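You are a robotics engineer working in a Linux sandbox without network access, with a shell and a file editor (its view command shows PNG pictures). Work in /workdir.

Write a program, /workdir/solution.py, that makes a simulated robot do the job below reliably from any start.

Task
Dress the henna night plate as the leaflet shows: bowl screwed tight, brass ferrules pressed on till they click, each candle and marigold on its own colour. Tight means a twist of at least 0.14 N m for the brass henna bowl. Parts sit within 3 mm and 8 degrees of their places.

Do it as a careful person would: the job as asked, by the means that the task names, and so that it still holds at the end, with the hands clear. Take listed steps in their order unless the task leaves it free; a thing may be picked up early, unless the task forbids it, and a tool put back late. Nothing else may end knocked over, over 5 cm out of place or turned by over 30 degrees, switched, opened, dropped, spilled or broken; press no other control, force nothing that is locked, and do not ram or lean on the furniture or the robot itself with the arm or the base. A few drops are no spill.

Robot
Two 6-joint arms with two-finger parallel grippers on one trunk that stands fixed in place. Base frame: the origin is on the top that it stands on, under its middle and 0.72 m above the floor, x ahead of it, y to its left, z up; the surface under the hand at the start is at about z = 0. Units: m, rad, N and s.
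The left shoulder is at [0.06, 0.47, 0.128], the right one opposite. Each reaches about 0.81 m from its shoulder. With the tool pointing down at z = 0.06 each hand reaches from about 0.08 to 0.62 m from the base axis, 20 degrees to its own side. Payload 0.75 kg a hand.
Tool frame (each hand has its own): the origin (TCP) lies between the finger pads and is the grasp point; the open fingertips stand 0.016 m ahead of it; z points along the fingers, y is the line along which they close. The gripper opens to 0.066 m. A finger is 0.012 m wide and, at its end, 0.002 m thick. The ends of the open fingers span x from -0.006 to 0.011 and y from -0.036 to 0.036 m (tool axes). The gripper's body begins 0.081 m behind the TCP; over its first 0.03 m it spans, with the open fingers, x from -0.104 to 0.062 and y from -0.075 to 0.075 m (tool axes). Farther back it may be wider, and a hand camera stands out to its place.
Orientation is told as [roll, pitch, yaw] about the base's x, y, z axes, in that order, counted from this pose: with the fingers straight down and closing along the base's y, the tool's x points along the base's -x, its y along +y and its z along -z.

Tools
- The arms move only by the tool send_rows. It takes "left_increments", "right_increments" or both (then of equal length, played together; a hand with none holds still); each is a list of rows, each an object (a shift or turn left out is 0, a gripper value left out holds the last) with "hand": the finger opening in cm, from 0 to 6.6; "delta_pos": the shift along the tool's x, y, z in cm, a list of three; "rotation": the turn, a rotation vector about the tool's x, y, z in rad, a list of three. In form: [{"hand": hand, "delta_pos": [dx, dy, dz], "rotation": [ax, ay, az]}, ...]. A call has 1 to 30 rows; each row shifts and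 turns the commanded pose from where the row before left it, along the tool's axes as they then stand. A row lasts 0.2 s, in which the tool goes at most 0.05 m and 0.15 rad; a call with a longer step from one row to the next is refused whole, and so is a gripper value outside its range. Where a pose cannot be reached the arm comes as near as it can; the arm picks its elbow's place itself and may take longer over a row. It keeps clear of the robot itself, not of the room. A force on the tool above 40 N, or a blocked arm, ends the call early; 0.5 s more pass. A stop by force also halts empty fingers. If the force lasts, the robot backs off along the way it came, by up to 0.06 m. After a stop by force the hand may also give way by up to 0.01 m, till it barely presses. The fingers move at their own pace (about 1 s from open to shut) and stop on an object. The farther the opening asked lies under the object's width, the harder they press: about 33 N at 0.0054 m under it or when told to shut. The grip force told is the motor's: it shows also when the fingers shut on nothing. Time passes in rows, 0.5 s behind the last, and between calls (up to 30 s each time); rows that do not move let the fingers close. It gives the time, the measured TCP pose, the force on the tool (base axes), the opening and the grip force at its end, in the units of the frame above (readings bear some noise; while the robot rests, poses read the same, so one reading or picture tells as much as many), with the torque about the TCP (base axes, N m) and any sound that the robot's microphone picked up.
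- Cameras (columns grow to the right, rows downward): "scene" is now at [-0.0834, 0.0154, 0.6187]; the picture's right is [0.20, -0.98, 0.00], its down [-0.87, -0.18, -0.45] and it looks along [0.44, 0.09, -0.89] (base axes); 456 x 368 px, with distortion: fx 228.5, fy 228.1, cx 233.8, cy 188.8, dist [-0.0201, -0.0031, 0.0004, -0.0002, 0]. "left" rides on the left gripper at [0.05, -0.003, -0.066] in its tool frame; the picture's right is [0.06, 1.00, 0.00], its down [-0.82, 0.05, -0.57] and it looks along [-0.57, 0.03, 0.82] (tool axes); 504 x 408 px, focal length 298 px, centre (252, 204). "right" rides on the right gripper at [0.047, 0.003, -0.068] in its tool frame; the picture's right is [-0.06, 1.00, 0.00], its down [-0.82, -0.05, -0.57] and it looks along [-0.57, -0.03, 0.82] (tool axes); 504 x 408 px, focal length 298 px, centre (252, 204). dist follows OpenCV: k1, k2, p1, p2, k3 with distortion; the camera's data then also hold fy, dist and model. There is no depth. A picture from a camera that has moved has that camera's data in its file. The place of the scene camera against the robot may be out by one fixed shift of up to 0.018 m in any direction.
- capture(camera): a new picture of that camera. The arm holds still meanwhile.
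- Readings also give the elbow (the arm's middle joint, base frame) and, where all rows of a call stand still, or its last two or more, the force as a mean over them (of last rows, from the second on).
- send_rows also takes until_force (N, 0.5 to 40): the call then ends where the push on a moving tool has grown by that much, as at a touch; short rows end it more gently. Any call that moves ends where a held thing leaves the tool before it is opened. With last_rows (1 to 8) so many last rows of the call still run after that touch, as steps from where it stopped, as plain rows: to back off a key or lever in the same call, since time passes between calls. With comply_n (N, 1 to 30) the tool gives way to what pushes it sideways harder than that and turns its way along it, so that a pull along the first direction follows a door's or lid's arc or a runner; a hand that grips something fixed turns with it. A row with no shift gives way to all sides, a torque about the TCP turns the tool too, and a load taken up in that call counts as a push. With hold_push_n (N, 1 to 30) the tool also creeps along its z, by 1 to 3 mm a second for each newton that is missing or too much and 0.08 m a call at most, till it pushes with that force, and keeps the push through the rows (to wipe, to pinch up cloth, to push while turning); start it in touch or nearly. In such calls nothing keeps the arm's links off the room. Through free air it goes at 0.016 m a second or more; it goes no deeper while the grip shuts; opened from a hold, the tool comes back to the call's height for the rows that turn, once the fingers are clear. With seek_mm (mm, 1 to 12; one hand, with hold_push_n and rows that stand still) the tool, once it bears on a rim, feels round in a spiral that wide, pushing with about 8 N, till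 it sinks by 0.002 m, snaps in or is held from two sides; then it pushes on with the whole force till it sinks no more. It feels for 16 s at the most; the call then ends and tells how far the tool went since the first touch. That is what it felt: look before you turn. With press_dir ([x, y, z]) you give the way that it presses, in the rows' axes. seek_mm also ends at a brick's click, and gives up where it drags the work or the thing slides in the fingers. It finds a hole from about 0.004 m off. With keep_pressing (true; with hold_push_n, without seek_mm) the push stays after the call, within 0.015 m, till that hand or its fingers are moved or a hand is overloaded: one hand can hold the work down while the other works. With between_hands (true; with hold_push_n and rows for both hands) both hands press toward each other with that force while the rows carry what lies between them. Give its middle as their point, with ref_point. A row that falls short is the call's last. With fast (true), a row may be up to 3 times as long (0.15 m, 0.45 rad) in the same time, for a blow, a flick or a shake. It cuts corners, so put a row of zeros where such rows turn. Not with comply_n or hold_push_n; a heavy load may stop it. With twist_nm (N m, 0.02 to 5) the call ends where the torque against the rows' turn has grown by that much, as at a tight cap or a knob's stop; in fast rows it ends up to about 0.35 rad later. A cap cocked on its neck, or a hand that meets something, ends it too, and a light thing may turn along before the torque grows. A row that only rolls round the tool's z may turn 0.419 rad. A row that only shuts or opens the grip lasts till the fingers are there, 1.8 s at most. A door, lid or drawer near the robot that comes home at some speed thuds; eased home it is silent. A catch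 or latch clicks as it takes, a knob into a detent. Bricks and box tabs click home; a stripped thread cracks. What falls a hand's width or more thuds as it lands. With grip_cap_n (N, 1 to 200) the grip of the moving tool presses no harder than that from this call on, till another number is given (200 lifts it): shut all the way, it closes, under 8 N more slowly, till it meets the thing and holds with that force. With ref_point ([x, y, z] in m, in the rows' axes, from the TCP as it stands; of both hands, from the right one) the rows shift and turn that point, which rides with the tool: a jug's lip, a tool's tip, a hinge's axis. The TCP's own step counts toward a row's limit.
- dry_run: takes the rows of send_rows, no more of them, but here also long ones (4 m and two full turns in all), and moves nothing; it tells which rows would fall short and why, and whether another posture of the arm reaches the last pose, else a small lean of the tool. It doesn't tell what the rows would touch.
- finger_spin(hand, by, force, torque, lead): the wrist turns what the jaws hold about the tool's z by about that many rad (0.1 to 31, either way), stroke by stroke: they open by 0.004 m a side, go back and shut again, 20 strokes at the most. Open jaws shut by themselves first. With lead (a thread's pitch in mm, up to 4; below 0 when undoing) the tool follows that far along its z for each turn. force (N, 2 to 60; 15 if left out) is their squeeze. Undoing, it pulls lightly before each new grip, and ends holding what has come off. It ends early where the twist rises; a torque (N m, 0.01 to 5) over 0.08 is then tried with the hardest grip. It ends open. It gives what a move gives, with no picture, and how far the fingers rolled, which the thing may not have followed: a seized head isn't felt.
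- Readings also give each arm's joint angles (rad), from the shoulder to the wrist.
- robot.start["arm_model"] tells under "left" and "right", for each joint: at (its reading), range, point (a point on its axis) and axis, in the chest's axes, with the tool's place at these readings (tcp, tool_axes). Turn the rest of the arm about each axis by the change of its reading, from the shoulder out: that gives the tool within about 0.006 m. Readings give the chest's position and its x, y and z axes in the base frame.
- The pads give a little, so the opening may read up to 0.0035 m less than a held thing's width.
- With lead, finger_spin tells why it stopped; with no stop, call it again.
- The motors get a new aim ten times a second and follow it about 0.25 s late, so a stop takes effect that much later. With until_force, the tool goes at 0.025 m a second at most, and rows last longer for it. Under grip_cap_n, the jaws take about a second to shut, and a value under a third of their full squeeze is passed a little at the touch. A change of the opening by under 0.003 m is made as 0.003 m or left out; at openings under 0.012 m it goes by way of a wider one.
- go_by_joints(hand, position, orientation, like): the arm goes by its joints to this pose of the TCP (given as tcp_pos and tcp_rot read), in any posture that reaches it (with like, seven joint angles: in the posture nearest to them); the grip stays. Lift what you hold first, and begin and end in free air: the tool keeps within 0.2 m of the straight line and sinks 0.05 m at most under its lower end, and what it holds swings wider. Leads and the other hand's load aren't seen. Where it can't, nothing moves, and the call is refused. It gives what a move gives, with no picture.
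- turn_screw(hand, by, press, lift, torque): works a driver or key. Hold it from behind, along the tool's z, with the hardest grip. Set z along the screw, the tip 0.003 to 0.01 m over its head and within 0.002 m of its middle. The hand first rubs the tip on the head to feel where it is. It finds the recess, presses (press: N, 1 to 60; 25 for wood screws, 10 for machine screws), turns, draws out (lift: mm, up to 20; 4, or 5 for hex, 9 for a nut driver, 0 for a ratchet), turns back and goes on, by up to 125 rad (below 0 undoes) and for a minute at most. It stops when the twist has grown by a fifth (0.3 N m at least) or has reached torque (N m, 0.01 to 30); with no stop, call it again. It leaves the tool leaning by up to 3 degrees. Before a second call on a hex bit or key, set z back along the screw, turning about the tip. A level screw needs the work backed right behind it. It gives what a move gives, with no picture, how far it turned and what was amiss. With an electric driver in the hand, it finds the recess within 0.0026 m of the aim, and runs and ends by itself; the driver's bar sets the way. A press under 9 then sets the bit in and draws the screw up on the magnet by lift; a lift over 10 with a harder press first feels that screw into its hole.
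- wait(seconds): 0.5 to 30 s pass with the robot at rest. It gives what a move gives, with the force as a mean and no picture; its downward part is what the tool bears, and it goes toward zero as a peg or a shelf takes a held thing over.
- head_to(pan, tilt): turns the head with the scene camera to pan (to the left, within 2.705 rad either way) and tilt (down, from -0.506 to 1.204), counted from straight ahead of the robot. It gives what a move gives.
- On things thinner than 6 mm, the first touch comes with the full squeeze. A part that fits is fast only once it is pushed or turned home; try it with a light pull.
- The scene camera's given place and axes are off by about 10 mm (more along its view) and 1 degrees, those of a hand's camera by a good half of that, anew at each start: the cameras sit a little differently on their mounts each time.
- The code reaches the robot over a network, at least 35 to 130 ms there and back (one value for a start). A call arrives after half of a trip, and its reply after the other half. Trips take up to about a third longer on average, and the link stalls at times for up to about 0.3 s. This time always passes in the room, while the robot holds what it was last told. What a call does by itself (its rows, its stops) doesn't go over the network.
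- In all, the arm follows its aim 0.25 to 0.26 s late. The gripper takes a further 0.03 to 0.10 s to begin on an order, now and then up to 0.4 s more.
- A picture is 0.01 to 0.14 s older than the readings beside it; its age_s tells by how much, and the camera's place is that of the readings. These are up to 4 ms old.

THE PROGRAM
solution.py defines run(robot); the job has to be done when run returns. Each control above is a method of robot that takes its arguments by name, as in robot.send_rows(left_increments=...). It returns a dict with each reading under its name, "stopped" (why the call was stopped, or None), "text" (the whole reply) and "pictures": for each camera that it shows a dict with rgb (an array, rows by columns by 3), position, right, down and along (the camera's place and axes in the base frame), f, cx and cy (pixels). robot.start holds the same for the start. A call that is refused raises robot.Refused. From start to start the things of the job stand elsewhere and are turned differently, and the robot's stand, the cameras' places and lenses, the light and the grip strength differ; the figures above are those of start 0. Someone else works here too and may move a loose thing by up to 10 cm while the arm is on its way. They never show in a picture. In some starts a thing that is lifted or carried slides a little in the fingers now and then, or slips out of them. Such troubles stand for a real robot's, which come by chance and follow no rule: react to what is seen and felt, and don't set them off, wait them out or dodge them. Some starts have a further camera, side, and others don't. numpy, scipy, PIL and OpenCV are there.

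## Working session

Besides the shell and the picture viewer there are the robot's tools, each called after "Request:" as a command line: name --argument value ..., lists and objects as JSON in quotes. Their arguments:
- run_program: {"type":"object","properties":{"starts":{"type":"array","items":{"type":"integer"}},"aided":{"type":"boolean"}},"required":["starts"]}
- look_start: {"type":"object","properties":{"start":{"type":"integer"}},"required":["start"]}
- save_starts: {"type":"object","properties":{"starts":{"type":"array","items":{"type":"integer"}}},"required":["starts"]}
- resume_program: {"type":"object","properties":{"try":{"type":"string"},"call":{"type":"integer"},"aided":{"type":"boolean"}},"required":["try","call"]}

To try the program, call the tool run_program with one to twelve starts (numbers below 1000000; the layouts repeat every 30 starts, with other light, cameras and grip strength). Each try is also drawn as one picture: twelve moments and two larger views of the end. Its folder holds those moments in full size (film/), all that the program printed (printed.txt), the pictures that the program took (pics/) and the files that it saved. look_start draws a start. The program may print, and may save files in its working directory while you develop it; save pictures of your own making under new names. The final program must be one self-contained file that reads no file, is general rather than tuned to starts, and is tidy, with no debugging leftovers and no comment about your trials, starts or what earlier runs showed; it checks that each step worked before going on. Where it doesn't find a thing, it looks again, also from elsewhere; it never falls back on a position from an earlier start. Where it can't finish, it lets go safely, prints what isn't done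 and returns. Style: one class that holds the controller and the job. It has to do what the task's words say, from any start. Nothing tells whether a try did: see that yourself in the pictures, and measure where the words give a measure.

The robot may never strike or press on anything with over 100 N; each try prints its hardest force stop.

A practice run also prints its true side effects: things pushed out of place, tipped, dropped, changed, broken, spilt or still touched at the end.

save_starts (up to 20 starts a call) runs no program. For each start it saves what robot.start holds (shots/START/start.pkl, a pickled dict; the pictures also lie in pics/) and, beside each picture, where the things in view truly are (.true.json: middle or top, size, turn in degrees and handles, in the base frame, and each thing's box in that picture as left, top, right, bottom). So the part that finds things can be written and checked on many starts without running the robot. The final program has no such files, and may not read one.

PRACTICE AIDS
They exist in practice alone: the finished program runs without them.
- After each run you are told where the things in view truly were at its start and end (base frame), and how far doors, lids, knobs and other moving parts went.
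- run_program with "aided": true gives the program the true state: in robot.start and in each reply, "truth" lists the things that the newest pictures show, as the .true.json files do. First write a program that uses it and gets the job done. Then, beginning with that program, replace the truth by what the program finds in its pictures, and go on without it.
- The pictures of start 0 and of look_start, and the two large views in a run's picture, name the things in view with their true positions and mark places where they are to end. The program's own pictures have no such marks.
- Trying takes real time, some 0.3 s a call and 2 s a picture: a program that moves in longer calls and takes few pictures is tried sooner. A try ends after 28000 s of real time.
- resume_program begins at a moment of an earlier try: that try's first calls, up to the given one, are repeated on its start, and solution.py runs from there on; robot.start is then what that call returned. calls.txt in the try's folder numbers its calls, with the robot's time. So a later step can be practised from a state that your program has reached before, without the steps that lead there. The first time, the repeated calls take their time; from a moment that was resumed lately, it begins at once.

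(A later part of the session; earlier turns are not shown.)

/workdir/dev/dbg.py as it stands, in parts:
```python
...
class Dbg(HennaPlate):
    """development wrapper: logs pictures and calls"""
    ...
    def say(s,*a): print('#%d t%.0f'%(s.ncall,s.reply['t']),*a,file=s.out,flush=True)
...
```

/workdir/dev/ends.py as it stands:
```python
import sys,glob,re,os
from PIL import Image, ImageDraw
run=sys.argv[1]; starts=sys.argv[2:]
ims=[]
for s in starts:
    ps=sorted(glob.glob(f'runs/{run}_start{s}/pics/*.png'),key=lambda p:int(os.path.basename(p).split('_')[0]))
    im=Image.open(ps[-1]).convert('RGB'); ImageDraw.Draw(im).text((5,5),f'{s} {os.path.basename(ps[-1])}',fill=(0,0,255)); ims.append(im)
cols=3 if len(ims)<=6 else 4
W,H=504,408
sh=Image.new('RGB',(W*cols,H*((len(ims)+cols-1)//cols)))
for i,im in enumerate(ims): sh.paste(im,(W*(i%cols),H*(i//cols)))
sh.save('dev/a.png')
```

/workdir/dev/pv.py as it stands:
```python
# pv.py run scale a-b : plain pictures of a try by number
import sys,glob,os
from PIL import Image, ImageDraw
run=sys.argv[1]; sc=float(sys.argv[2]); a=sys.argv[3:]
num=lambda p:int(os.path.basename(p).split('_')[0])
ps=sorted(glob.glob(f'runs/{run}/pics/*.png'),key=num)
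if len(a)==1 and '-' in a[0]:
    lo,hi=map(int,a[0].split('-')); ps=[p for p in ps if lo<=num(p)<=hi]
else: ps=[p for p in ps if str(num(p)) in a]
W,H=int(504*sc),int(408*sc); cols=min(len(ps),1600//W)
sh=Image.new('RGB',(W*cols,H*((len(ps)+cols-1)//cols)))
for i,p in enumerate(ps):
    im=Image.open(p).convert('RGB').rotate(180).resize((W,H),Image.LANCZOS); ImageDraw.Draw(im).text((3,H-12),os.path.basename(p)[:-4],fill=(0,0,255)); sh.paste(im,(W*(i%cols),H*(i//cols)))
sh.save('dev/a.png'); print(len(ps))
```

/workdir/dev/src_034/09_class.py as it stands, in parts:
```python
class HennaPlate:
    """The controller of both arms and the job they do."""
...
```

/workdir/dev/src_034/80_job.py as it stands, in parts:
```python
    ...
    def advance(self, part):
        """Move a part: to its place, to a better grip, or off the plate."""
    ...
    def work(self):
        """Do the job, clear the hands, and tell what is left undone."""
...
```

View /workdir/dev/b.png

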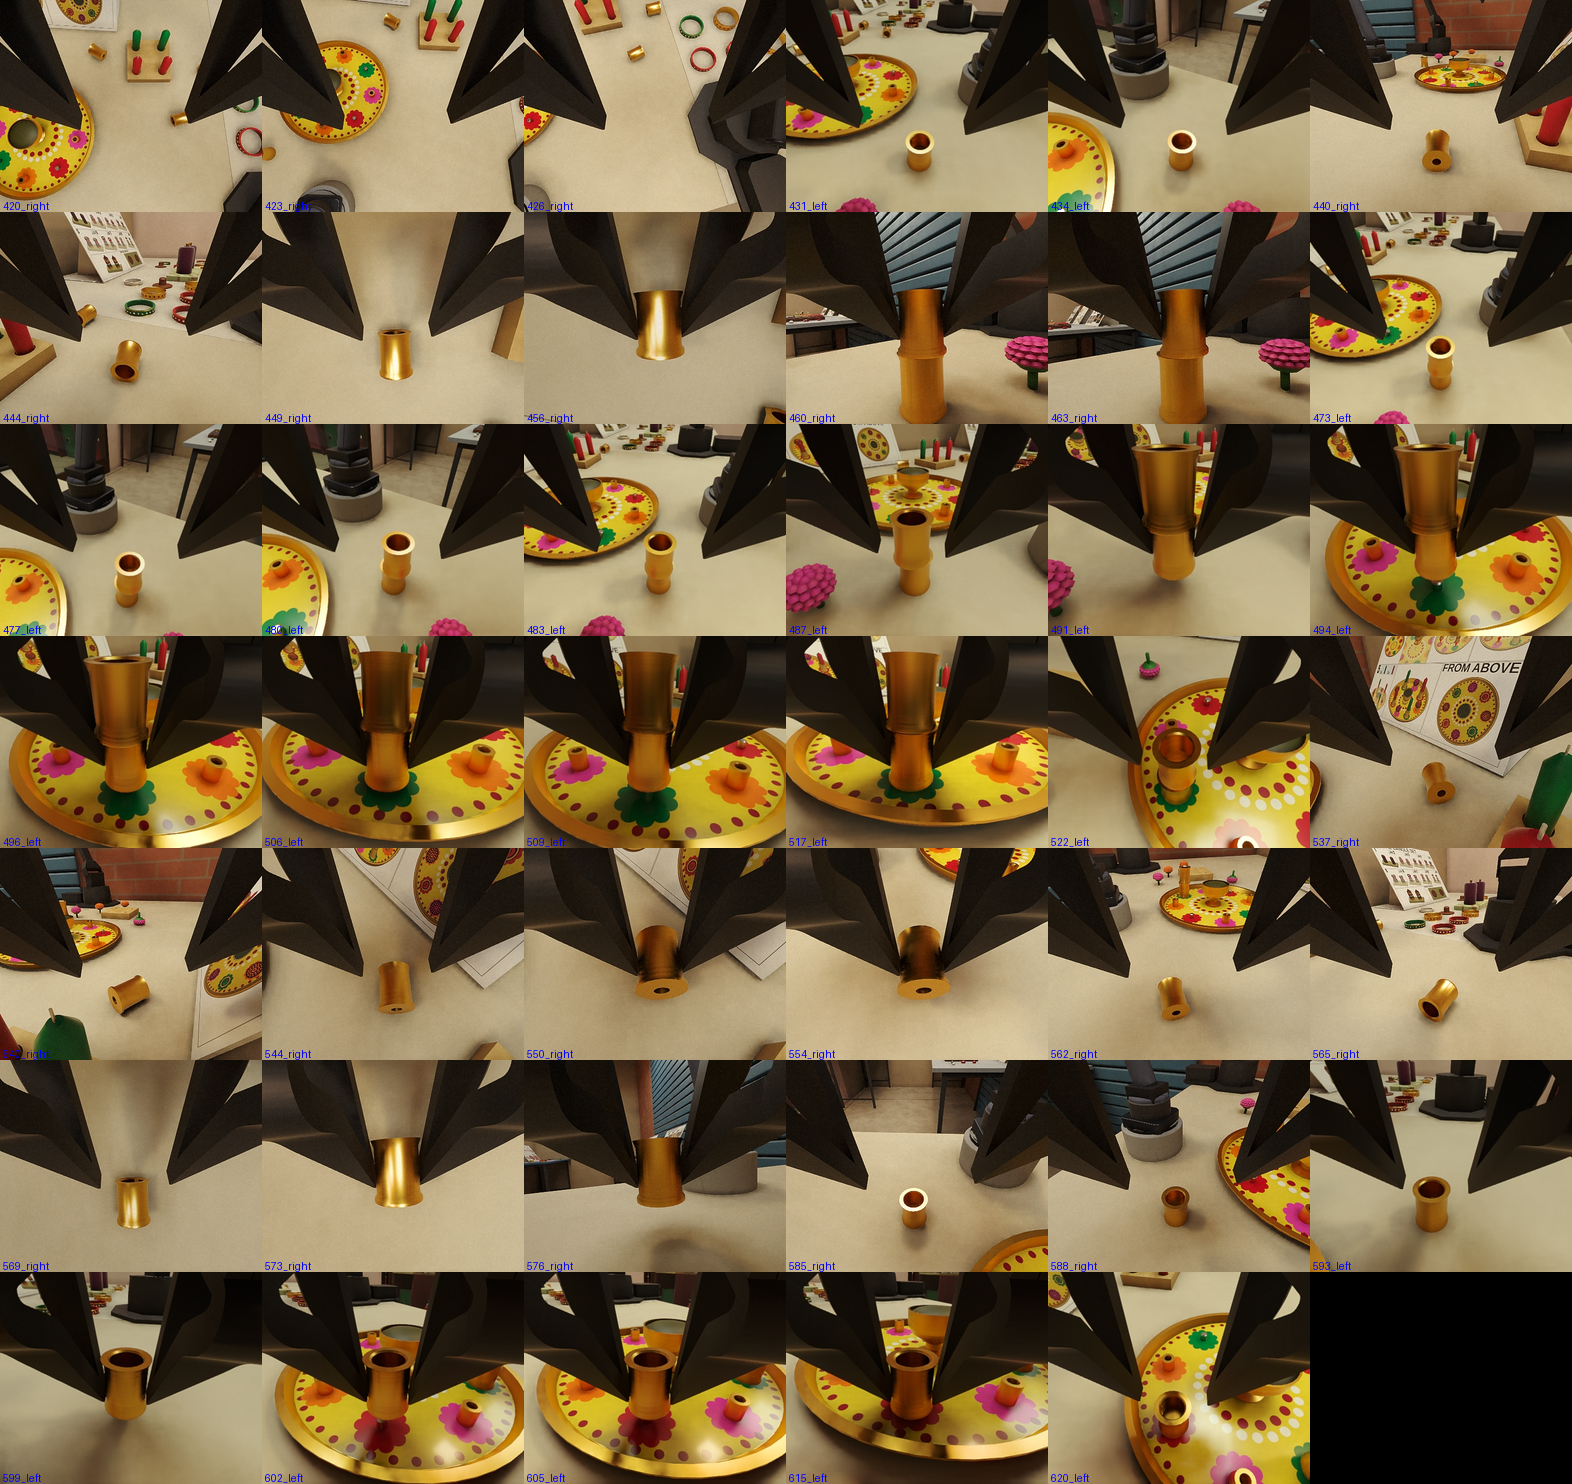

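View /workdir/dev/a.png

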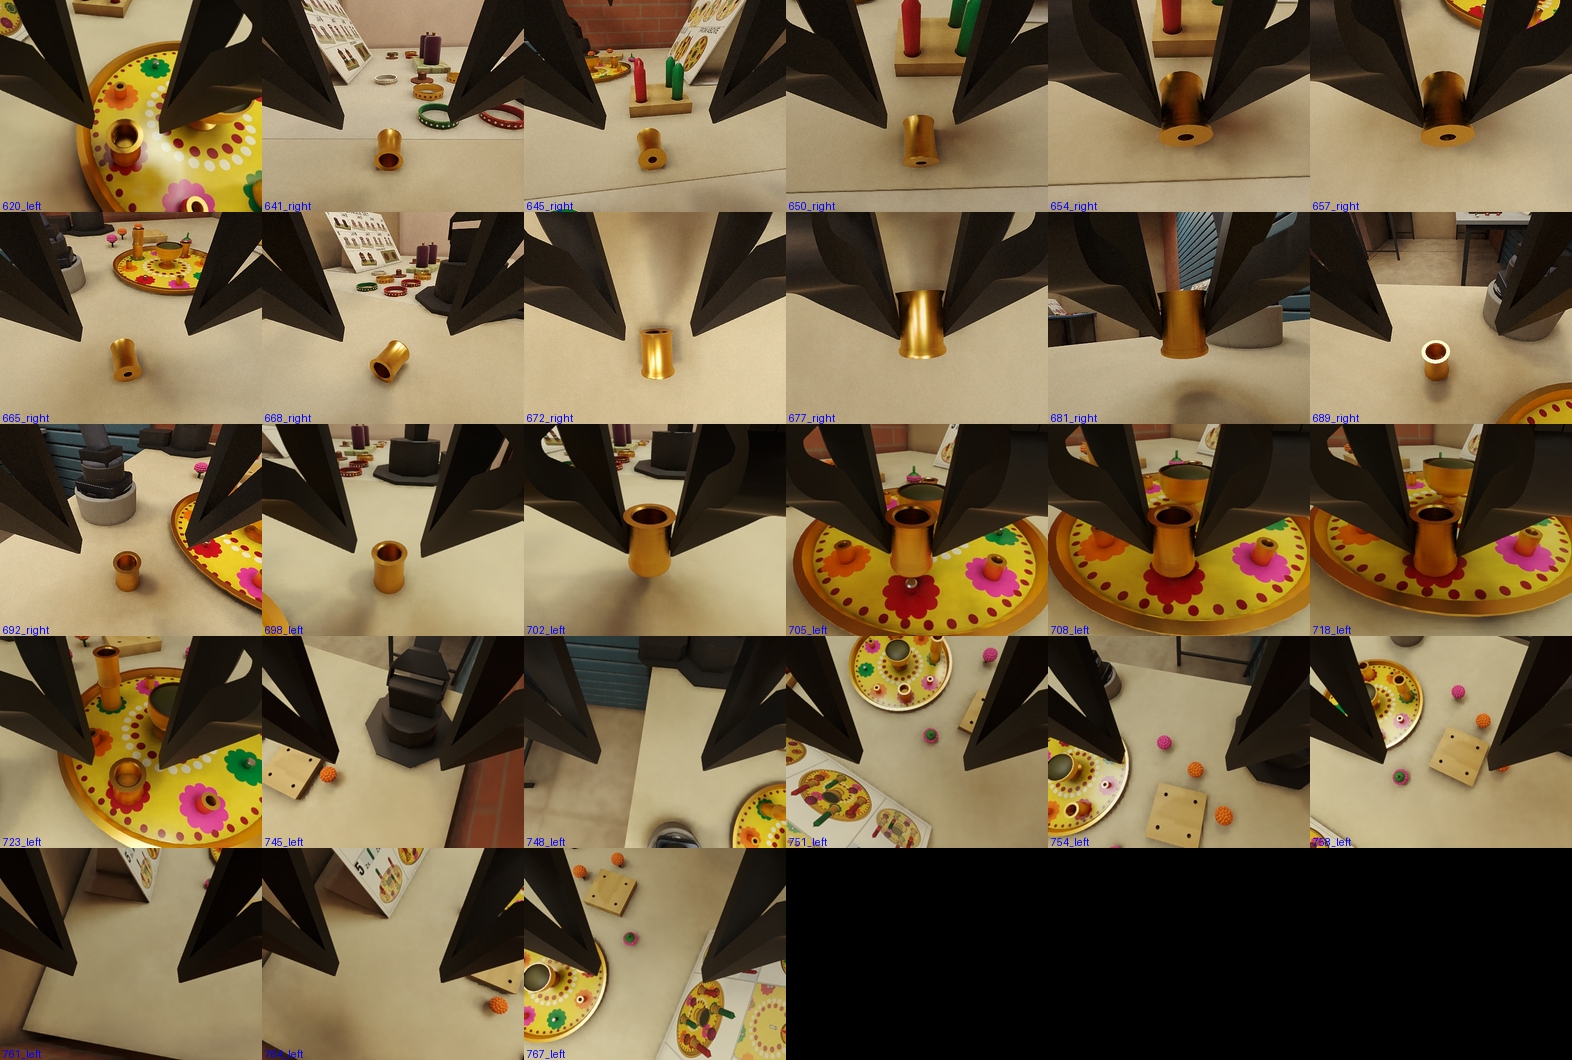

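```bash
cd /workdir && cp solution.py dev/final_037.py && rm -rf dev/src_037 && cp -r dev/src dev/src_037 && python3 dev/pv.py 037_start63 0.42 150-420; cat dev/src/01_col.py; grep -n "SURE\|TRIES" dev/src/0*.py; cat dev/mk.sh dev/full.py; dev/mk.sh dev/full.py
```

```text
59


# Hue from and to (degrees), least saturation and greatest brightness, with the table top counted as white.
HUES = {"yellow": (44, 75, 0.45, 999), "green": (95, 190, 0.28, 999), "pink": (285, 338, 0.3, 999),
        "red": (339, 371, 0.5, 999), "orange": (9, 29, 0.6, 999), "brass": (26, 50, 0.6, 999),
        "henna": (48, 95, 0.15, 120), "stem": (66, 175, 0.25, 170)}
ALIKE = {"pink": ("pink",), "red": ("red",), "orange": ("orange",), "brass": ("orange",), "green": ("green",),
         "stem": ("green",), "henna": ()}


def shape(profile, painted, heart, grip, rests):
    """A turned part: its (radius, height) outline in mm from the foot up, the pieces that are not of its own
    colour, the heights of its bulk and of the grip on it, and the tilts (degrees) at which it comes to rest."""
    profile = np.array(profile) / 1000
    return SimpleNamespace(profile=profile, painted=painted, heart=heart / 1000, grip=grip / 1000,
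                           rests=np.radians(rests),
                           length=profile[-1, 1], radius=profile[:, 0].max())


SHAPES = {
    "bowl": shape([(0, 0), (18.7, 0), (18.8, 3.1), (9, 8), (9, 14), (23.6, 23.9), (28.2, 32.6), (28.4, 45.8),
                   (27, 45.8), (0, 45.8)], {8: "henna"}, 34, 41, (0, 74, 170)),
    "ferrule": shape([(0, 0), (13.8, 0), (13.7, 1.5), (12.35, 5), (12.35, 30), (13.8, 33.9), (0, 33.9)],
                     {}, 17, 17, (0, 90, 180)),
    "marigold": shape([(0, 0), (2.7, 0), (2.8, 11.2), (7.3, 14.2), (10.4, 16.9), (16, 20.6), (16.6, 25.4),
                       (14.6, 30.2), (9.8, 33.8), (4.9, 35.4), (0, 35.4)],
                      dict.fromkeys(range(4), "stem"), 25, 24, (0, 56, 84, 108, 131, 155, 180)),
    "candle": shape([(0, 0), (8.9, 0), (8.9, 69.6), (3.1, 78.3), (0, 78.3)], {}, 40, 55, (0, 90, 180)),
}
BOWL_RIM = 0.0265 * circle(80) + 0.0458 * UP
PART_BALLS = {"bowl": ([(0, 0, 8, 10)] + [(*(15 * p[:2]), 37, 15) for p in circle(8)]
                       + [(*(14 * p[:2]), 4, 6) for p in circle(6)]),
              "ferrule": [(0, 0, 17, 13)] + [(*(7.5 * p[:2]), z, 7.5) for p in circle(6) for z in (6, 28)],
              "marigold": [(0, 0, 3, 3.5), (0, 0, 10, 4)] + [(*(7 * p[:2]), 25, 10.5) for p in circle(6)],
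              "candle": [(0, 0, z, 9.5) for z in (8, 20, 32, 44, 56, 68, 76)]}
PARTS = (("bowl", "brass", 1), ("ferrule", "brass", 4), ("marigold", "pink", 2), ("marigold", "orange", 2),
         ("candle", "green", 2), ("candle", "red", 2))

# The leaflet leans back from its front edge; its printed plates (to the left, up the sheet, two radii) mark it.
LEAFLET_LEAN, LEAFLET_SIZE = 0.49, (0.42, 0.305)
PRINTS = np.array([(152, 195, 45, 32), (-49, 191, 45, 32), (-149, 191, 45, 32), (152, 47, 45, 32), (25, 64, 69, 48),
                   (-126, 69, 52, 52)]) / 1000
BLOCK_SIZE, BLOCK_HEIGHT = 0.1, 0.02
CELL = 0.004
TABLE = grid(np.arange(-0.08, 0.72, CELL), np.arange(-0.52, 0.64, CELL))
# How well a part has to fit the pictures to count as found, and from how many headings a lying one is fitted.
SURE = {"bowl": 0.16, "ferrule": 0.2, "marigold": 0.27, "candle": 0.25}
TRIES = {"bowl": 2, "ferrule": 3, "marigold": 12, "candle": 2}
dev/src/01_col.py:47:SURE = {"bowl": 0.16, "ferrule": 0.2, "marigold": 0.27, "candle": 0.25}
dev/src/01_col.py:48:TRIES = {"bowl": 2, "ferrule": 3, "marigold": 12, "candle": 2}
#!/bin/bash
# mk.sh experiment.py [checkpoint.pkl] : head + class + experiment
cd /workdir; cat dev/src/0*.py dev/src/1*.py dev/src/[2-8]*.py dev/dbg.py $1 2>/dev/null > solution.py
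if [ -n "$2" ]; then python3 -c "import base64,zlib;print('RESUME=%r'%base64.b64encode(zlib.compress(open('$2','rb').read())))" >> solution.py; fi
python3 -c "import ast;ast.parse(open('solution.py').read())"
@guarded
def run(j):
    if RESUME: j.recover()
    j.work(); j.say('END')
```

View /workdir/dev/a.png

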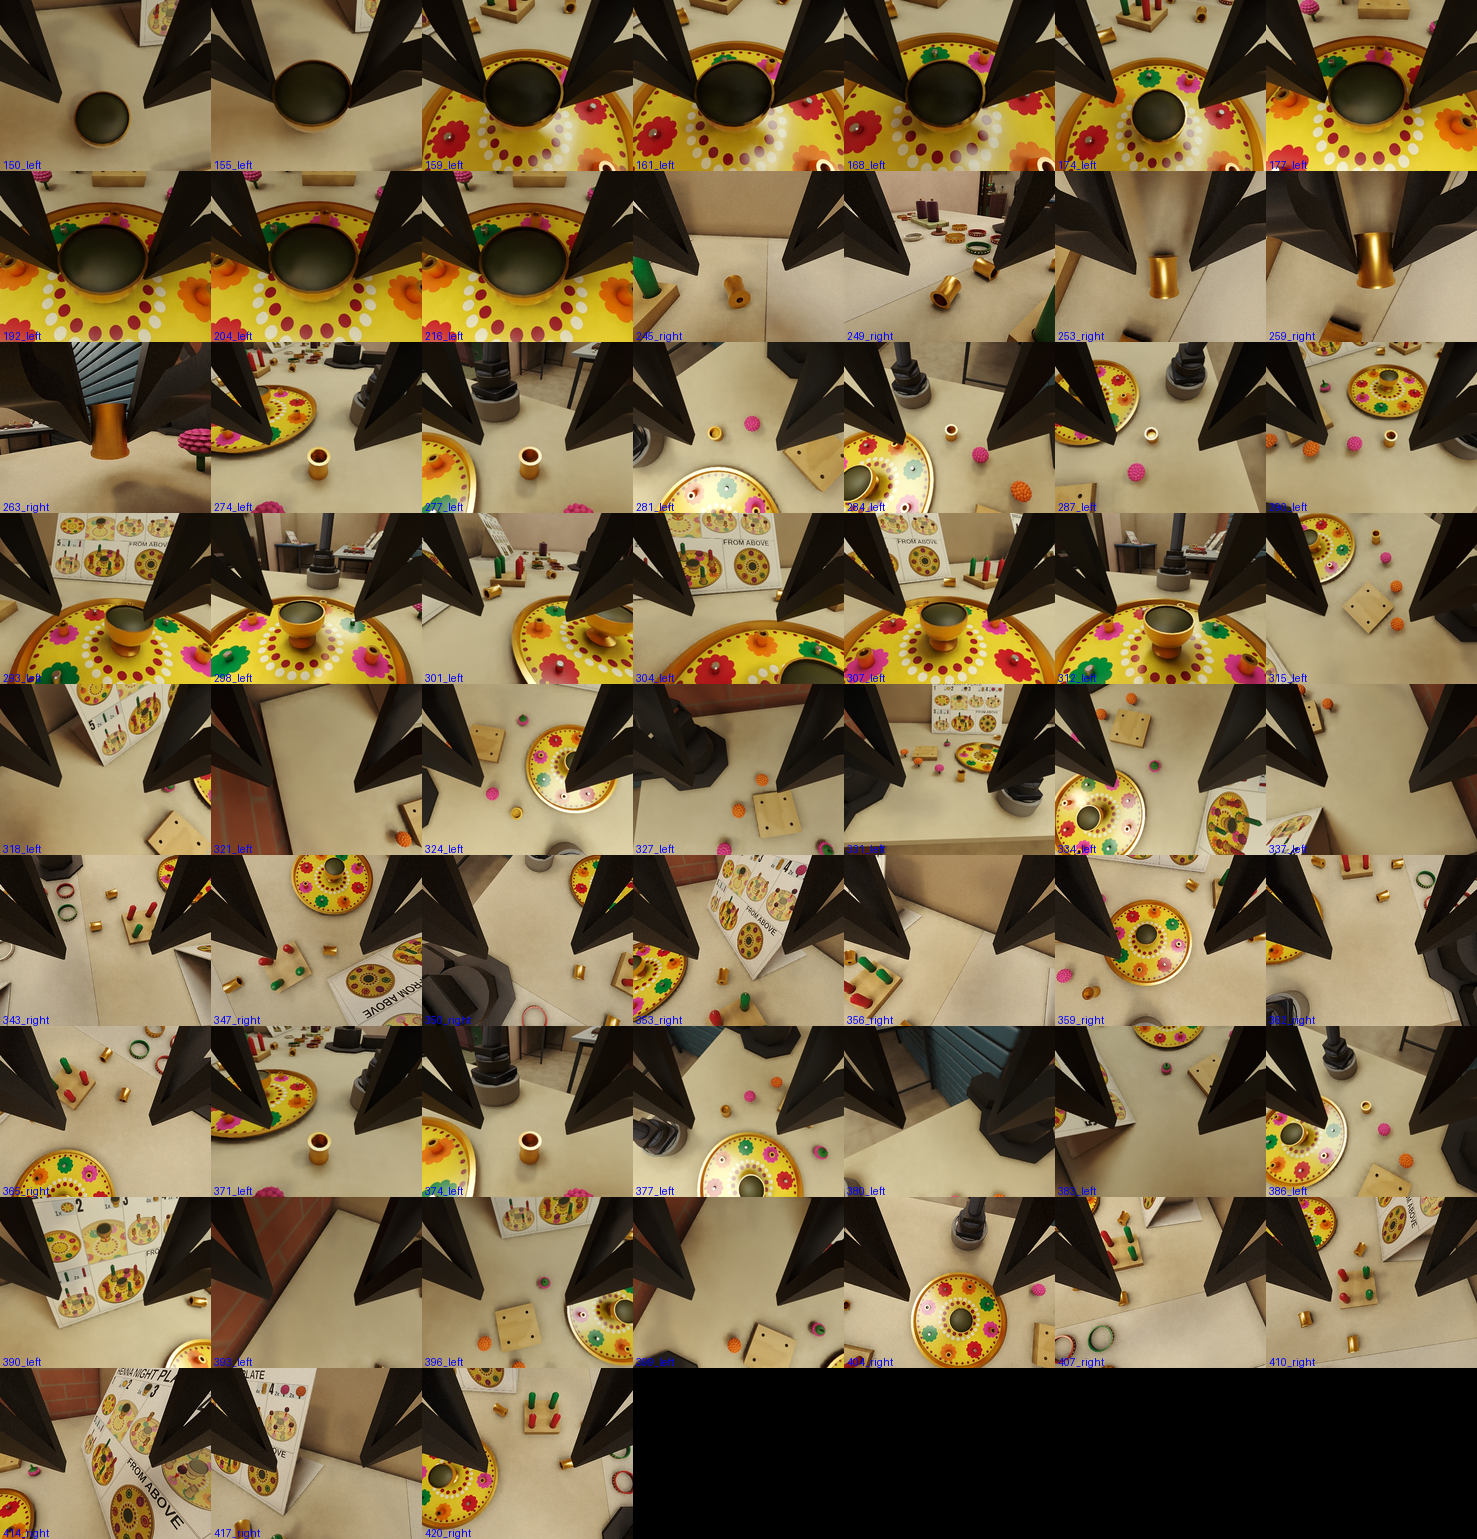

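```bash
cd /workdir && cat dev/dbg.py; cat dev/src/20_see.py; python3 dev/ends.py 037 60 61 62 64 65 66 67 68 69
```

```text
import pickle, time, traceback
np.set_printoptions(precision=4, suppress=True, linewidth=200)
RESUME=None
class Dbg(HennaPlate):
    """development wrapper: logs pictures and calls"""
    def __init__(s,robot):
        s.views=[]; s.moves=[]; s.tag=''; s.out=open('dbg.txt','w'); s.ncall=0; s.truth=robot.start.get('truth'); s.things={}
        s.clicks=0; s.last=None; s.patience=8
        if RESUME:
            import base64,zlib
            s.__dict__.update(pickle.loads(zlib.decompress(base64.b64decode(RESUME)))); s.robot=robot
            for p in s.parts:
                p.clicked=getattr(p,'clicked',p.kind=='ferrule' and p.place is not None); p.misses=getattr(p,'misses',0); p.measured_in=getattr(p,'measured_in',None); p.mouth=getattr(p,'mouth',0.); p.span=getattr(p,'span',SPANS[p.kind][0])
                if p.place is not None: p.place=[x for x in PLACES if x.kind==p.kind and np.allclose(x.at,p.place.at,atol=0.004)][0]
        else: super().__init__(robot)
    def get_ready(s):
        if not RESUME: super().get_ready()
    def survey(s):
        if not RESUME: super().survey(); s.checkpoint('surveyed')
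    def recover(s):
        s.say('RECOVER'); super().recover()
    def checkpoint(s,name=''):
        d={k:v for k,v in s.__dict__.items() if k not in('moves','views','out','robot','surveyed')}; d['reply']={k:v for k,v in s.reply.items() if k not in('pictures',)}
        for p in s.parts:
            if p is not s.arm['left'].held and p is not s.arm['right'].held: p.measured_in=None
        pickle.dump(d,open('ck%d.pkl'%s.ncall,'wb')); s.say('CHECKPOINT',name)
    def say(s,*a): print('#%d t%.0f'%(s.ncall,s.reply['t']),*a,file=s.out,flush=True)
    def call(s,name,**k):
        s.ncall+=1; r=super().call(name,**k)
        extra=[l for l in r['text'].split('\n') if not l.startswith(('t:','left_','right_','chest','head','left joints','right joints','stops so far'))]
        if extra: s.say('TEXT',name,extra)
        return r
    def look(s,side):
        s.ncall+=1; r=s.robot.capture(camera=side); p=r['pictures'][side]; s.truth=r.get('truth')
        a=s.arm[side]
        s.views.append(dict(n=s.ncall,tag=s.tag,side=side,pic={k:p[k] for k in('f','cx','cy')},png=cv2.imencode('.png',np.asarray(p['rgb']))[1],q=s.joints(side),opening=s.reply[side+'_opening'],truth=s.truth,other=s.joints(OTHER[side]),held=None if a.held is None else (a.held.kind,a.held.colour,a.held.in_hand.copy()),plate=s.plate,parts=[(x.kind,x.colour,x.pose.copy()) for x in s.parts if x.pose is not None]))
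        v=s.make_view(side,p,s.joints(side),s.reply[side+'_opening']); v.n=s.ncall; return v
    def follow(s,side,path,touching=False,fine=False):
        q0=s.joints(side); c0=s.arm[side].command.copy()
        try: super().follow(side,path,touching,fine)
        finally: s.moves.append(dict(n=s.ncall,side=side,fine=fine,touching=touching,q0=q0,c0=c0,goal=path[-1],last=path[-2] if len(path)>1 else q0,c1=s.arm[side].command.copy(),q1=s.joints(side),held=s.arm[side].held and s.arm[side].held.kind,F=s.reply[side+'_force'],M=s.reply[side+'_moment']))
    def dump(s):
        for a in s.arm.values(): a.held=None
        pickle.dump(dict(views=s.views,arm=s.arm,plate=s.plate,moves=s.moves),open('log.pkl','wb'))
    def state(s,side,tag=''):
        T=s.tool(side); r=s.reply; h=s.arm[side].held
        s.say(tag,side[0],np.round(1000*T[:3,3],1) if h is None else 'foot '+str(np.round(1000*(T@h.in_hand)[:3,3],1)),'roll %.2f'%s.joints(side)[5],'F',r[side+'_force'],'M',r[side+'_moment'],'op',r[side+'_opening'],r[side+'_grasp_force'],(r['stopped'] or '')[:40])
    def rel(j,s,place,tag=''):
        h=j.arm[s].held; p=inverse(j.plate)@j.tool(s)@h.in_hand; r=j.reply
        j.say(tag,'rel',np.round(1000*(p[:3,3]-place.at),1),np.round(np.degrees(p[:2,2]),1),'F',r[s+'_force'],(r['stopped'] or '')[:60])
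    def true(s,name,near):
        c=[t for t in s.truth or [] if name in t['name']]
        if not c: return None
        t=min(c,key=lambda t:np.linalg.norm(np.array(t['centre'])-near[:3])); return t['centre'],t['yaw'],t['tilt']
def guarded(f):
    def run(robot):
        j=Dbg(robot)
        try: f(j)
        except Exception: j.say(traceback.format_exc()); print('EXC',traceback.format_exc()[-300:])
        finally: j.dump()
    return run

    # ------------------------------------------------------------------ pictures

    def look(self, side):
        """A picture from a hand's camera, with the camera's true pose."""
        picture = self.robot.capture(camera=side)["pictures"][side]
        return self.make_view(side, picture, self.joints(side), self.reply[side + "_opening"])

    def make_view(self, side, picture, q, opening):
        arm = self.arm[side]
        rgb = np.asarray(picture["rgb"], np.float32)
        smooth = cv2.GaussianBlur(rgb, (0, 0), 1.0)
        if arm.white is None:
            pale = smooth[(smooth.min(2) > 0.55 * smooth.max(2)) & (smooth.max(2) > 90) & (smooth.max(2) < 245)]
            if len(pale) > 5000:
                arm.white = np.median(pale / pale.mean(1, keepdims=True), 0).astype(np.float32)
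        white = np.ones(3, np.float32) if arm.white is None else arm.white
        tool = self.tool(side, q)
        view = SimpleNamespace(side=side, q=q, tool=tool, pose=tool @ arm.mount, opening=opening, rgb=rgb / white,
                               focal=picture["f"], centre=np.array([picture["cx"], picture["cy"]]), dots=0)
        view.hue, view.saturation, view.value = cv2.split(cv2.cvtColor(smooth / white, cv2.COLOR_RGB2HSV))
        view.free, view.colours, view.telling = ~self.fingers_in(view), {}, {}
        return view

    def paint(self, image, view, points, value=1):
        """Fill in the convex thing that has these corners."""
        ahead = (points - view.pose[:3, 3]) @ view.pose[:3, 2] > 0.005
        if ahead.any():
            pixels = np.clip(self.project(view, points[ahead]), -2e4, 2e4)
            cv2.fillConvexPoly(image, cv2.convexHull((16 * pixels).astype(np.int32)), value, shift=4)

    def fingers_in(self, view):
        """Mask of the fingers: the dark pixels about where the fingers have to be."""
        near = np.zeros(view.value.shape, np.uint8)
        for sign in (-1, 1):
            self.paint(near, view, carry(view.tool, (FINGER_CORNERS + [0, view.opening / 2, 0]) * [1, sign, 1]))
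        dark = view.value < 1.7 * np.median(view.value[near > 0]) + 25
        return (cv2.dilate(near, np.ones((25, 25))) > 0) & dark & (view.saturation * view.value < 40)

    @staticmethod
    def project(view, points):
        """Pixels of points given in the base frame."""
        seen = (points - view.pose[:3, 3]) @ view.pose[:3, :3]
        return seen[..., :2] / np.maximum(seen[..., 2:], 1e-3) * view.focal + view.centre

    @staticmethod
    def sample(image, pixels):
        """The image at fractional pixels; zero outside it."""
        where = np.asarray(pixels, np.float32).reshape(-1, pixels.shape[-2], 2)
        taken = cv2.remap(image.astype(np.float32, copy=False), where, None, cv2.INTER_LINEAR)
        return taken.reshape(pixels.shape[:-1] + image.shape[2:])

    @staticmethod
    def coloured(view, colour):
        """How much each pixel has of one of the job's colours, from 0 to 1."""
        if colour not in view.colours:
            low, high, saturation, value = HUES[colour]
            inside = (high - low) / 2 - np.abs((view.hue - (low + high) / 2 + 180) % 360 - 180)
            margin = np.minimum(np.minimum(inside / 6, (view.saturation - saturation) / 0.2), (value - view.value) / 40)
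            view.colours[colour] = (np.clip(margin + 0.5, 0, 1) * view.free).astype(np.float32)
        return view.colours[colour]

    # ------------------------------------------------------------------ the plate

    def search_plate(self, view):
        """Rough pose of the plate from its yellow face and its flowers; None if it isn't in the picture."""
        cell = 0.004
        xs, ys = np.arange(-0.1, 0.65, cell), np.arange(-0.4, 0.5, cell)
        pixels = self.project(view, grid(xs, ys, FACE_HEIGHT))

        def share(image, radius):
            disc = cv2.getStructuringElement(cv2.MORPH_ELLIPSE, (2 * int(radius / cell) + 1,) * 2).astype(np.float32)
            return cv2.filter2D(self.sample(image, pixels), -1, disc / disc.sum())

        flowers = {colour: share(self.coloured(view, colour), 0.017) for colour in set(FLOWER_COLOURS)}
        face = 6 * share(self.coloured(view, "yellow"), 0.11)
        best = (3.0, None)
        for yaw in np.radians(np.arange(0, 180, 3)):
            score = face.copy()
            for place, colour in zip(FLOWERS @ rz(yaw).T, FLOWER_COLOURS):
                score += np.roll(flowers[colour], -np.round(place[:2] / cell).astype(int), (0, 1))
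            i, k = np.unravel_index(score.argmax(), score.shape)
            if score[i, k] > best[0]:
                best = (score[i, k], frame([xs[i], ys[k], FACE_HEIGHT], rz(yaw)))
        return best[1]

    def find_dots(self, view, plate):
        """For each ring, the painted dots that show, as points in the plane of `plate`."""
        cell, half = 0.0005, 260
        steps = np.arange(-half, half + 1) * cell
        pixels = self.project(view, carry(plate, grid(steps, steps)))
        flat, free = self.sample(view.rgb, pixels), self.sample(view.free, pixels)
        found = []
        for _, radius, channel, sign in DOT_RINGS:
            size = int((radius + 0.0015) / cell)
            near = np.hypot(*np.mgrid[-size:size + 1, -size:size + 1]) * cell
            match = cv2.matchTemplate(flat[..., channel], (sign * np.tanh((radius - near) / 0.0007)).astype(np.float32),
                                      cv2.TM_CCOEFF_NORMED)
            peak = (match > 0.8) & (match >= cv2.dilate(match, np.ones((7, 7)))) & (free[size:-size, size:-size] > 0.5)
            i, k = np.nonzero(peak[1:-1, 1:-1])
            i, k = i + 1, k + 1
            fine = [(a - b) / (2 * (a + b - 2 * match[i, k]) - 1e-9)
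                    for a, b in ((match[i - 1, k], match[i + 1, k]), (match[i, k - 1], match[i, k + 1]))]
            found.append(np.stack([i + fine[0] + size - half, k + fine[1] + size - half, 0 * i], -1) * cell)
        return found

    def fit_plate(self, view, guess, loose=False):
        """The plate's pose as this picture shows it, from its dots; None if too few agree with the guess.

        Unless `loose`, the plate is taken to lie nearly level and at its height.
        """
        def pair(found, change, reach):
            model, seen = [], []
            for (ring, *_), dots in zip(DOT_RINGS, found):
                if len(dots):
                    gaps = np.linalg.norm(carry(change, ring)[:, None] - dots, axis=2)
                    model.append(ring[gaps.min(1) < reach])
                    seen.append(dots[gaps.argmin(1)[gaps.min(1) < reach]])
            return np.concatenate(model + [np.zeros((0, 3))]), np.concatenate(seen + [np.zeros((0, 3))])

        plate = guess
        spread = [0.02, 0.02, 0.02, 0.08, 0.08, 0.1] if loose else [0.01, 0.01, 0.001, 0.004, 0.004, 0.05]
        found = self.find_dots(view, guess)
        steps, first = np.arange(-0.012, 0.0121, 0.002), 2 if len(found[0]) + len(found[1]) >= 10 else 3
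        change = max((frame([x, y, 0.0]) for x in steps for y in steps),
                     key=lambda c: len(pair(found[:first], c, 0.003)[0]) - 100 * np.linalg.norm(c[:3, 3]))
        for reach, rings in ((0.0035, first), (0.004, 3), (0.002, 3), (0.0008, 3)):
            model, seen = pair(found[:rings], change, reach)
            if len(model) < 6:
                return None
            pixels = self.project(view, carry(plate, seen))
            step = fit(lambda x: (self.project(view, carry(nudged(guess, x), model)) - pixels).ravel() / 0.4,
                       spread, 6, 4.0)
            plate, change = nudged(guess, step), np.eye(4)
            if reach > 0.001:
                found = self.find_dots(view, plate)
        misses = np.linalg.norm(self.project(view, carry(plate, model)) - pixels, axis=1)
        sizes = view.focal / np.linalg.norm(carry(plate, model) - view.pose[:3, 3], axis=1)
        view.dots = int((misses < np.maximum(0.7, 0.0005 * sizes)).sum())
        return plate if view.dots >= max(8, 0.75 * len(model)) and self.flowers_agree(view, plate) else None

    def flowers_agree(self, view, plate):
        """Whether the flowers fit this pose better than one that is turned by a dot of the outer ring."""
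        disc = np.r_[0.012 * RING, 0.017 * RING]

        def score(yaw):
            pixels = self.project(view, carry(plate, (FLOWERS[:, None] + disc) @ rz(np.radians(yaw)).T))
            return sum(self.sample(self.coloured(view, colour), at).sum() for at, colour in zip(pixels, FLOWER_COLOURS))

        return score(0) > max(10, score(-7.5), score(7.5))

    def see_plate(self, view, loose=False):
        """The plate's pose in this picture, looked for afresh if it isn't where it was; None if not seen."""
        plate = None if self.plate is None else self.fit_plate(view, self.levelled(self.plate), loose)
        if plate is None or view.dots < 12:
            guess = self.search_plate(view)
            if guess is not None and self.plate is not None and guess[:3, 0] @ self.plate[:3, 0] < 0:
                guess = guess @ frame([0, 0, 0], rz(np.pi))
            if guess is not None and (plate is None or np.linalg.norm(guess[:3, 3] - plate[:3, 3]) > 0.008):
                known, dots = plate, view.dots
                plate = self.fit_plate(view, guess, loose)
                if plate is None or (known is not None and view.dots <= dots):
                    plate, view.dots = known, dots
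        return plate

    @staticmethod
    def levelled(plate):
        return frame([plate[0, 3], plate[1, 3], FACE_HEIGHT], rz(np.arctan2(plate[1, 0], plate[0, 0])))

    def calibrate(self, sightings):
        """Fit joint offsets, camera mounts and arm bases to (side, readings, plate in the camera's frame).

        Returns each sighting's miss in metres.
        """
        spread = np.r_[[0.007] * 3, [0.012] * 3, 0.02, 0.01, 0.01, 0.04, 0.04, 0.04, [0.001] * 3, 0.003, 0.003]
        guess = self.plate

        def residuals(x):
            self.plate = nudged(guess, np.r_[x[:3], 0, 0, x[3]])
            for side, y in zip(SIDES, x[4:].reshape(2, -1)):
                arm = self.arm[side]
                arm.mount, arm.offset = nudged(arm.told_mount, y[:6]), y[6:12]
                arm.base = frame(SHOULDER[side] + y[12:15], turn([y[15], y[16], 0])) @ frame(-SHOULDER[side])
            errors = [inverse(self.plate) @ self.tool(side, q) @ self.arm[side].mount @ seen
                      for side, q, seen in sightings]
            return np.ravel([np.r_[e[:3, 3] / 0.0003, turn_of(e[:3, :3]) / 0.0015] for e in errors])

        misses = residuals(fit(residuals, np.r_[0.03, 0.03, 1e-5, 0.1, spread, spread], 4))
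        return 0.0003 * np.linalg.norm(misses.reshape(-1, 6)[:, :3], axis=1)
```

View /workdir/dev/a.png

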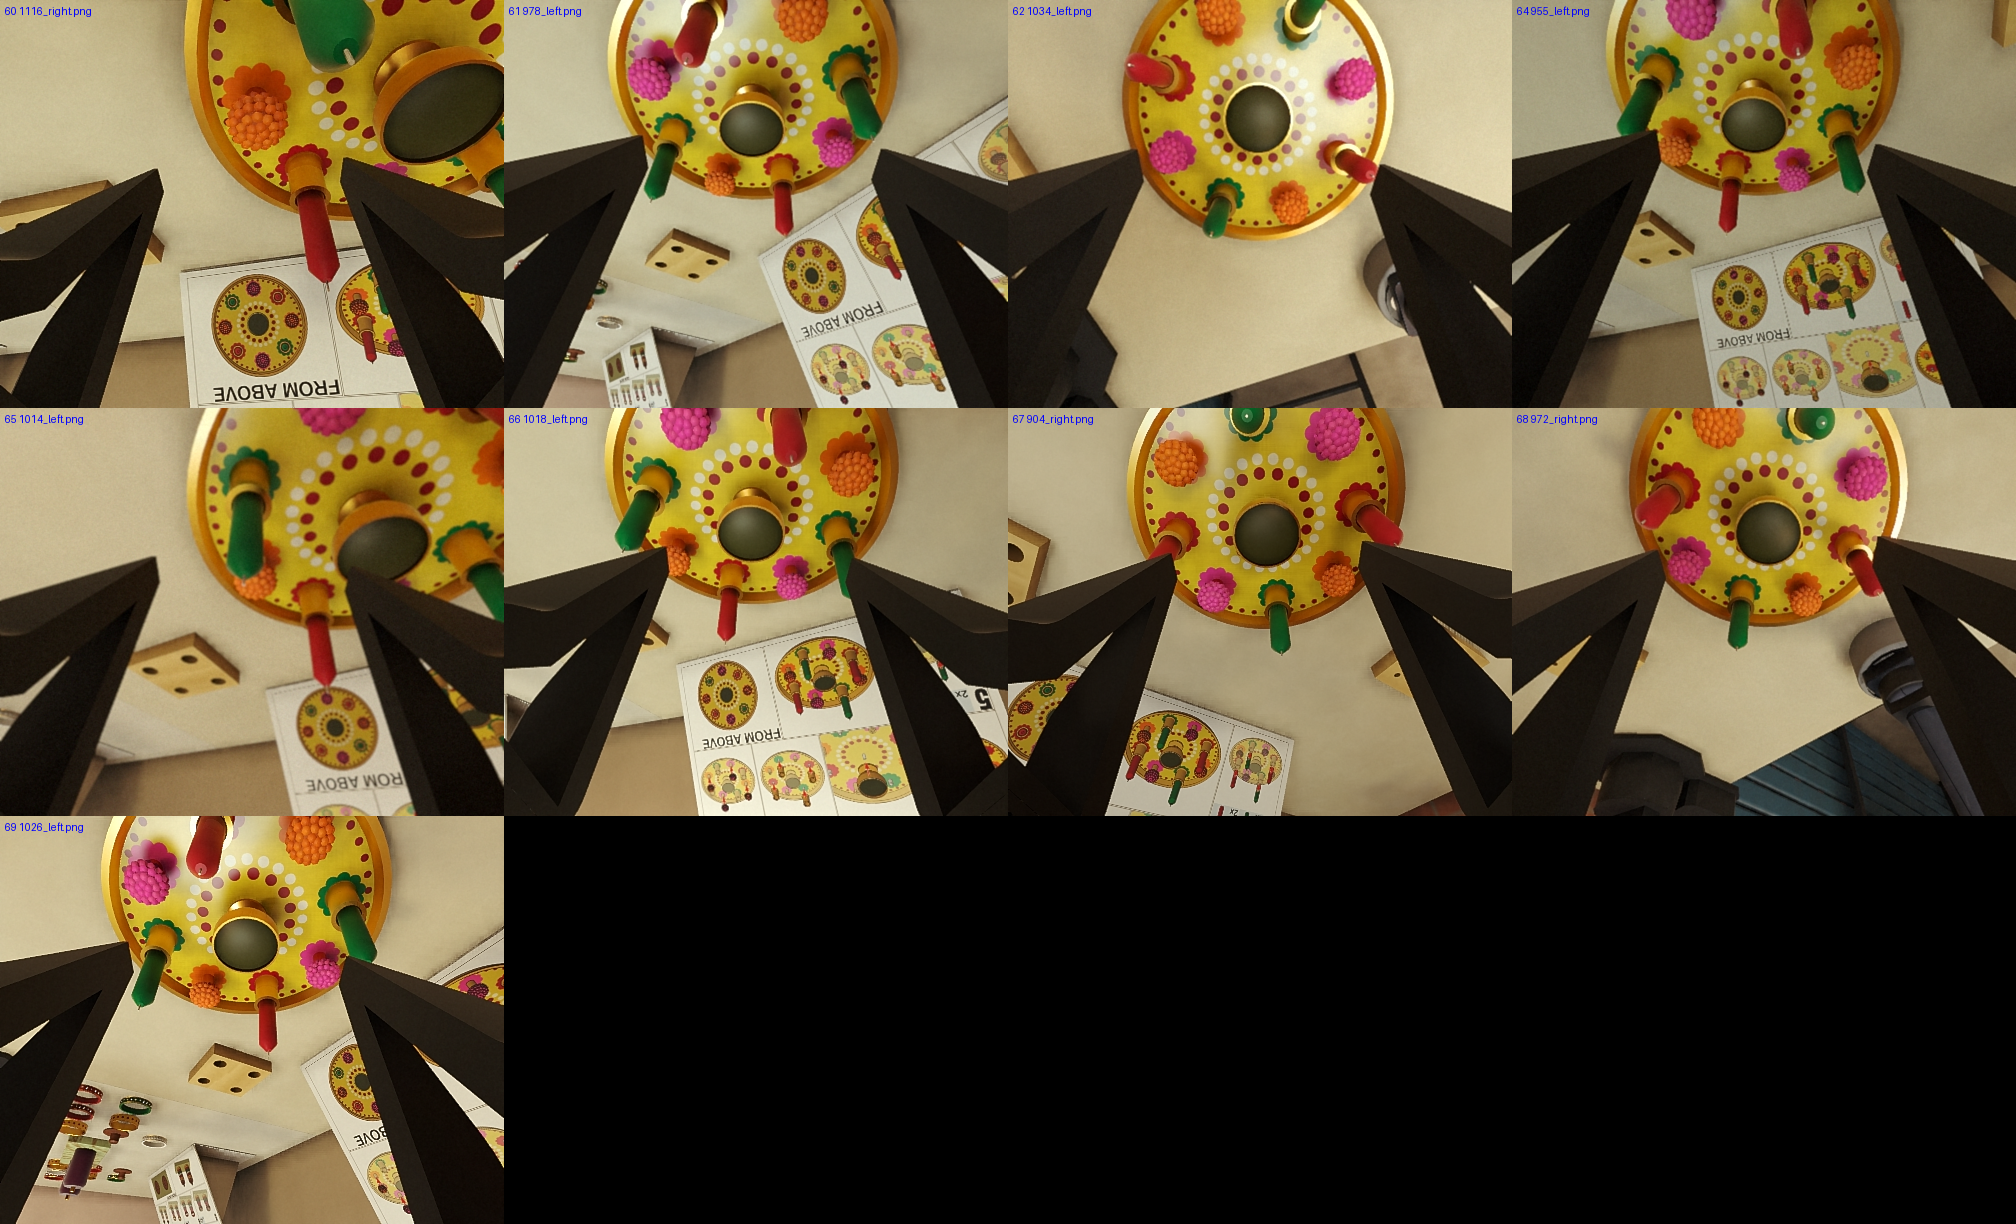

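```bash
cd /workdir && cat > dev/e63.py <<'E'
@guarded
def run(j):
    old=j.advance
    def adv(part):
        if j.ncall>420: raise RuntimeError('enough')
        return old(part)
    j.advance=adv
    j.work(); j.say('END')
E
dev/mk.sh dev/e63.py
```

```text
(no output)
```

Request:
run_program --starts '[63]' --aided true

```text
start 63: the program ran to its end; ended at 162 s after 114 calls; force stops 0; side effects: none; picture: runs/038_start63/film.png
truly, at the start (base frame, m): henna night plate middle [0.245, 0.022, 0.011], turned 173.0 degrees; candle middle [0.385, -0.195, 0.039], turned 180.0 degrees; plastic marigold middle [0.247, 0.361, 0.018], turned -114.0 degrees; candle middle [0.445, -0.195, 0.039], turned 180.0 degrees; plastic marigold middle [0.361, 0.18, 0.018], turned -103.0 degrees; candle middle [0.385, -0.255, 0.039], turned 180.0 degrees; plastic marigold middle [0.174, 0.292, 0.018], turned 131.0 degrees; candle middle [0.445, -0.255, 0.039], turned 180.0 degrees; plastic marigold middle [0.129, 0.213, 0.018], turned -90.0 degrees; brass henna bowl middle [0.379, 0.374, 0.025], turned -44.0 degrees; candle ferrule middle [0.475, -0.356, 0.013], turned 28.0 degrees; candle ferrule middle [0.275, -0.29, 0.013], turned 105.0 degrees; candle ferrule middle [0.436, -0.105, 0.013], turned 56.0 degrees; candle ferrule middle [0.39, -0.362, 0.013], turned 92.0 degrees; leaflet middle [0.609, 0.054, 0.133], turned -94.0 degrees; lac bangle middle [0.32, -0.445, 0.006], turned -90.0 degrees
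truly, at the end (base frame, m): henna night plate middle [0.245, 0.022, 0.011], turned 173.0 degrees; candle middle [0.385, -0.195, 0.039], turned 180.0 degrees; plastic marigold middle [0.247, 0.361, 0.018], turned -114.0 degrees; candle middle [0.445, -0.195, 0.039], turned 180.0 degrees; plastic marigold middle [0.361, 0.18, 0.018], turned -103.0 degrees; candle middle [0.385, -0.255, 0.039], turned 180.0 degrees; plastic marigold middle [0.174, 0.292, 0.018], turned 131.0 degrees; candle middle [0.445, -0.255, 0.039], turned 180.0 degrees; plastic marigold middle [0.129, 0.213, 0.018], turned -90.0 degrees; brass henna bowl middle [0.379, 0.374, 0.025], turned -44.0 degrees; candle ferrule middle [0.475, -0.356, 0.013], turned 28.0 degrees; candle ferrule middle [0.275, -0.29, 0.013], turned 105.0 degrees; candle ferrule middle [0.436, -0.105, 0.013], turned 56.0 degrees; candle ferrule middle [0.39, -0.362, 0.013], turned 92.0 degrees; lac bangle middle [0.225, -0.445, 0.006], turned -90.0 degrees; lac bangle middle [0.32, -0.445, 0.006], turned -90.0 degrees
EXC rveyed')
                                     ~~~~~~~~~~~~^^^^^^^^^^^^
  File "solution.py", line 1995, in checkpoint
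    pickle.dump(d,open('ck%d.pkl'%s.ncall,'wb')); s.say('CHECKPOINT',name)
    ~~~~~~~~~~~^^^^^^^^^^^^^^^^^^^^^^^^^^^^^^^^^
AttributeError: Can't get local object 'run.<locals>.adv'
```

```bash
cd /workdir && cat > dev/e63.py <<'E'
def adv(s,part):
    if s.ncall>420: raise RuntimeError('enough')
    return HennaPlate.advance(s,part)
Dbg.advance=adv
@guarded
def run(j):
    j.work(); j.say('END')
E
dev/mk.sh dev/e63.py
```

```text
(no output)
```

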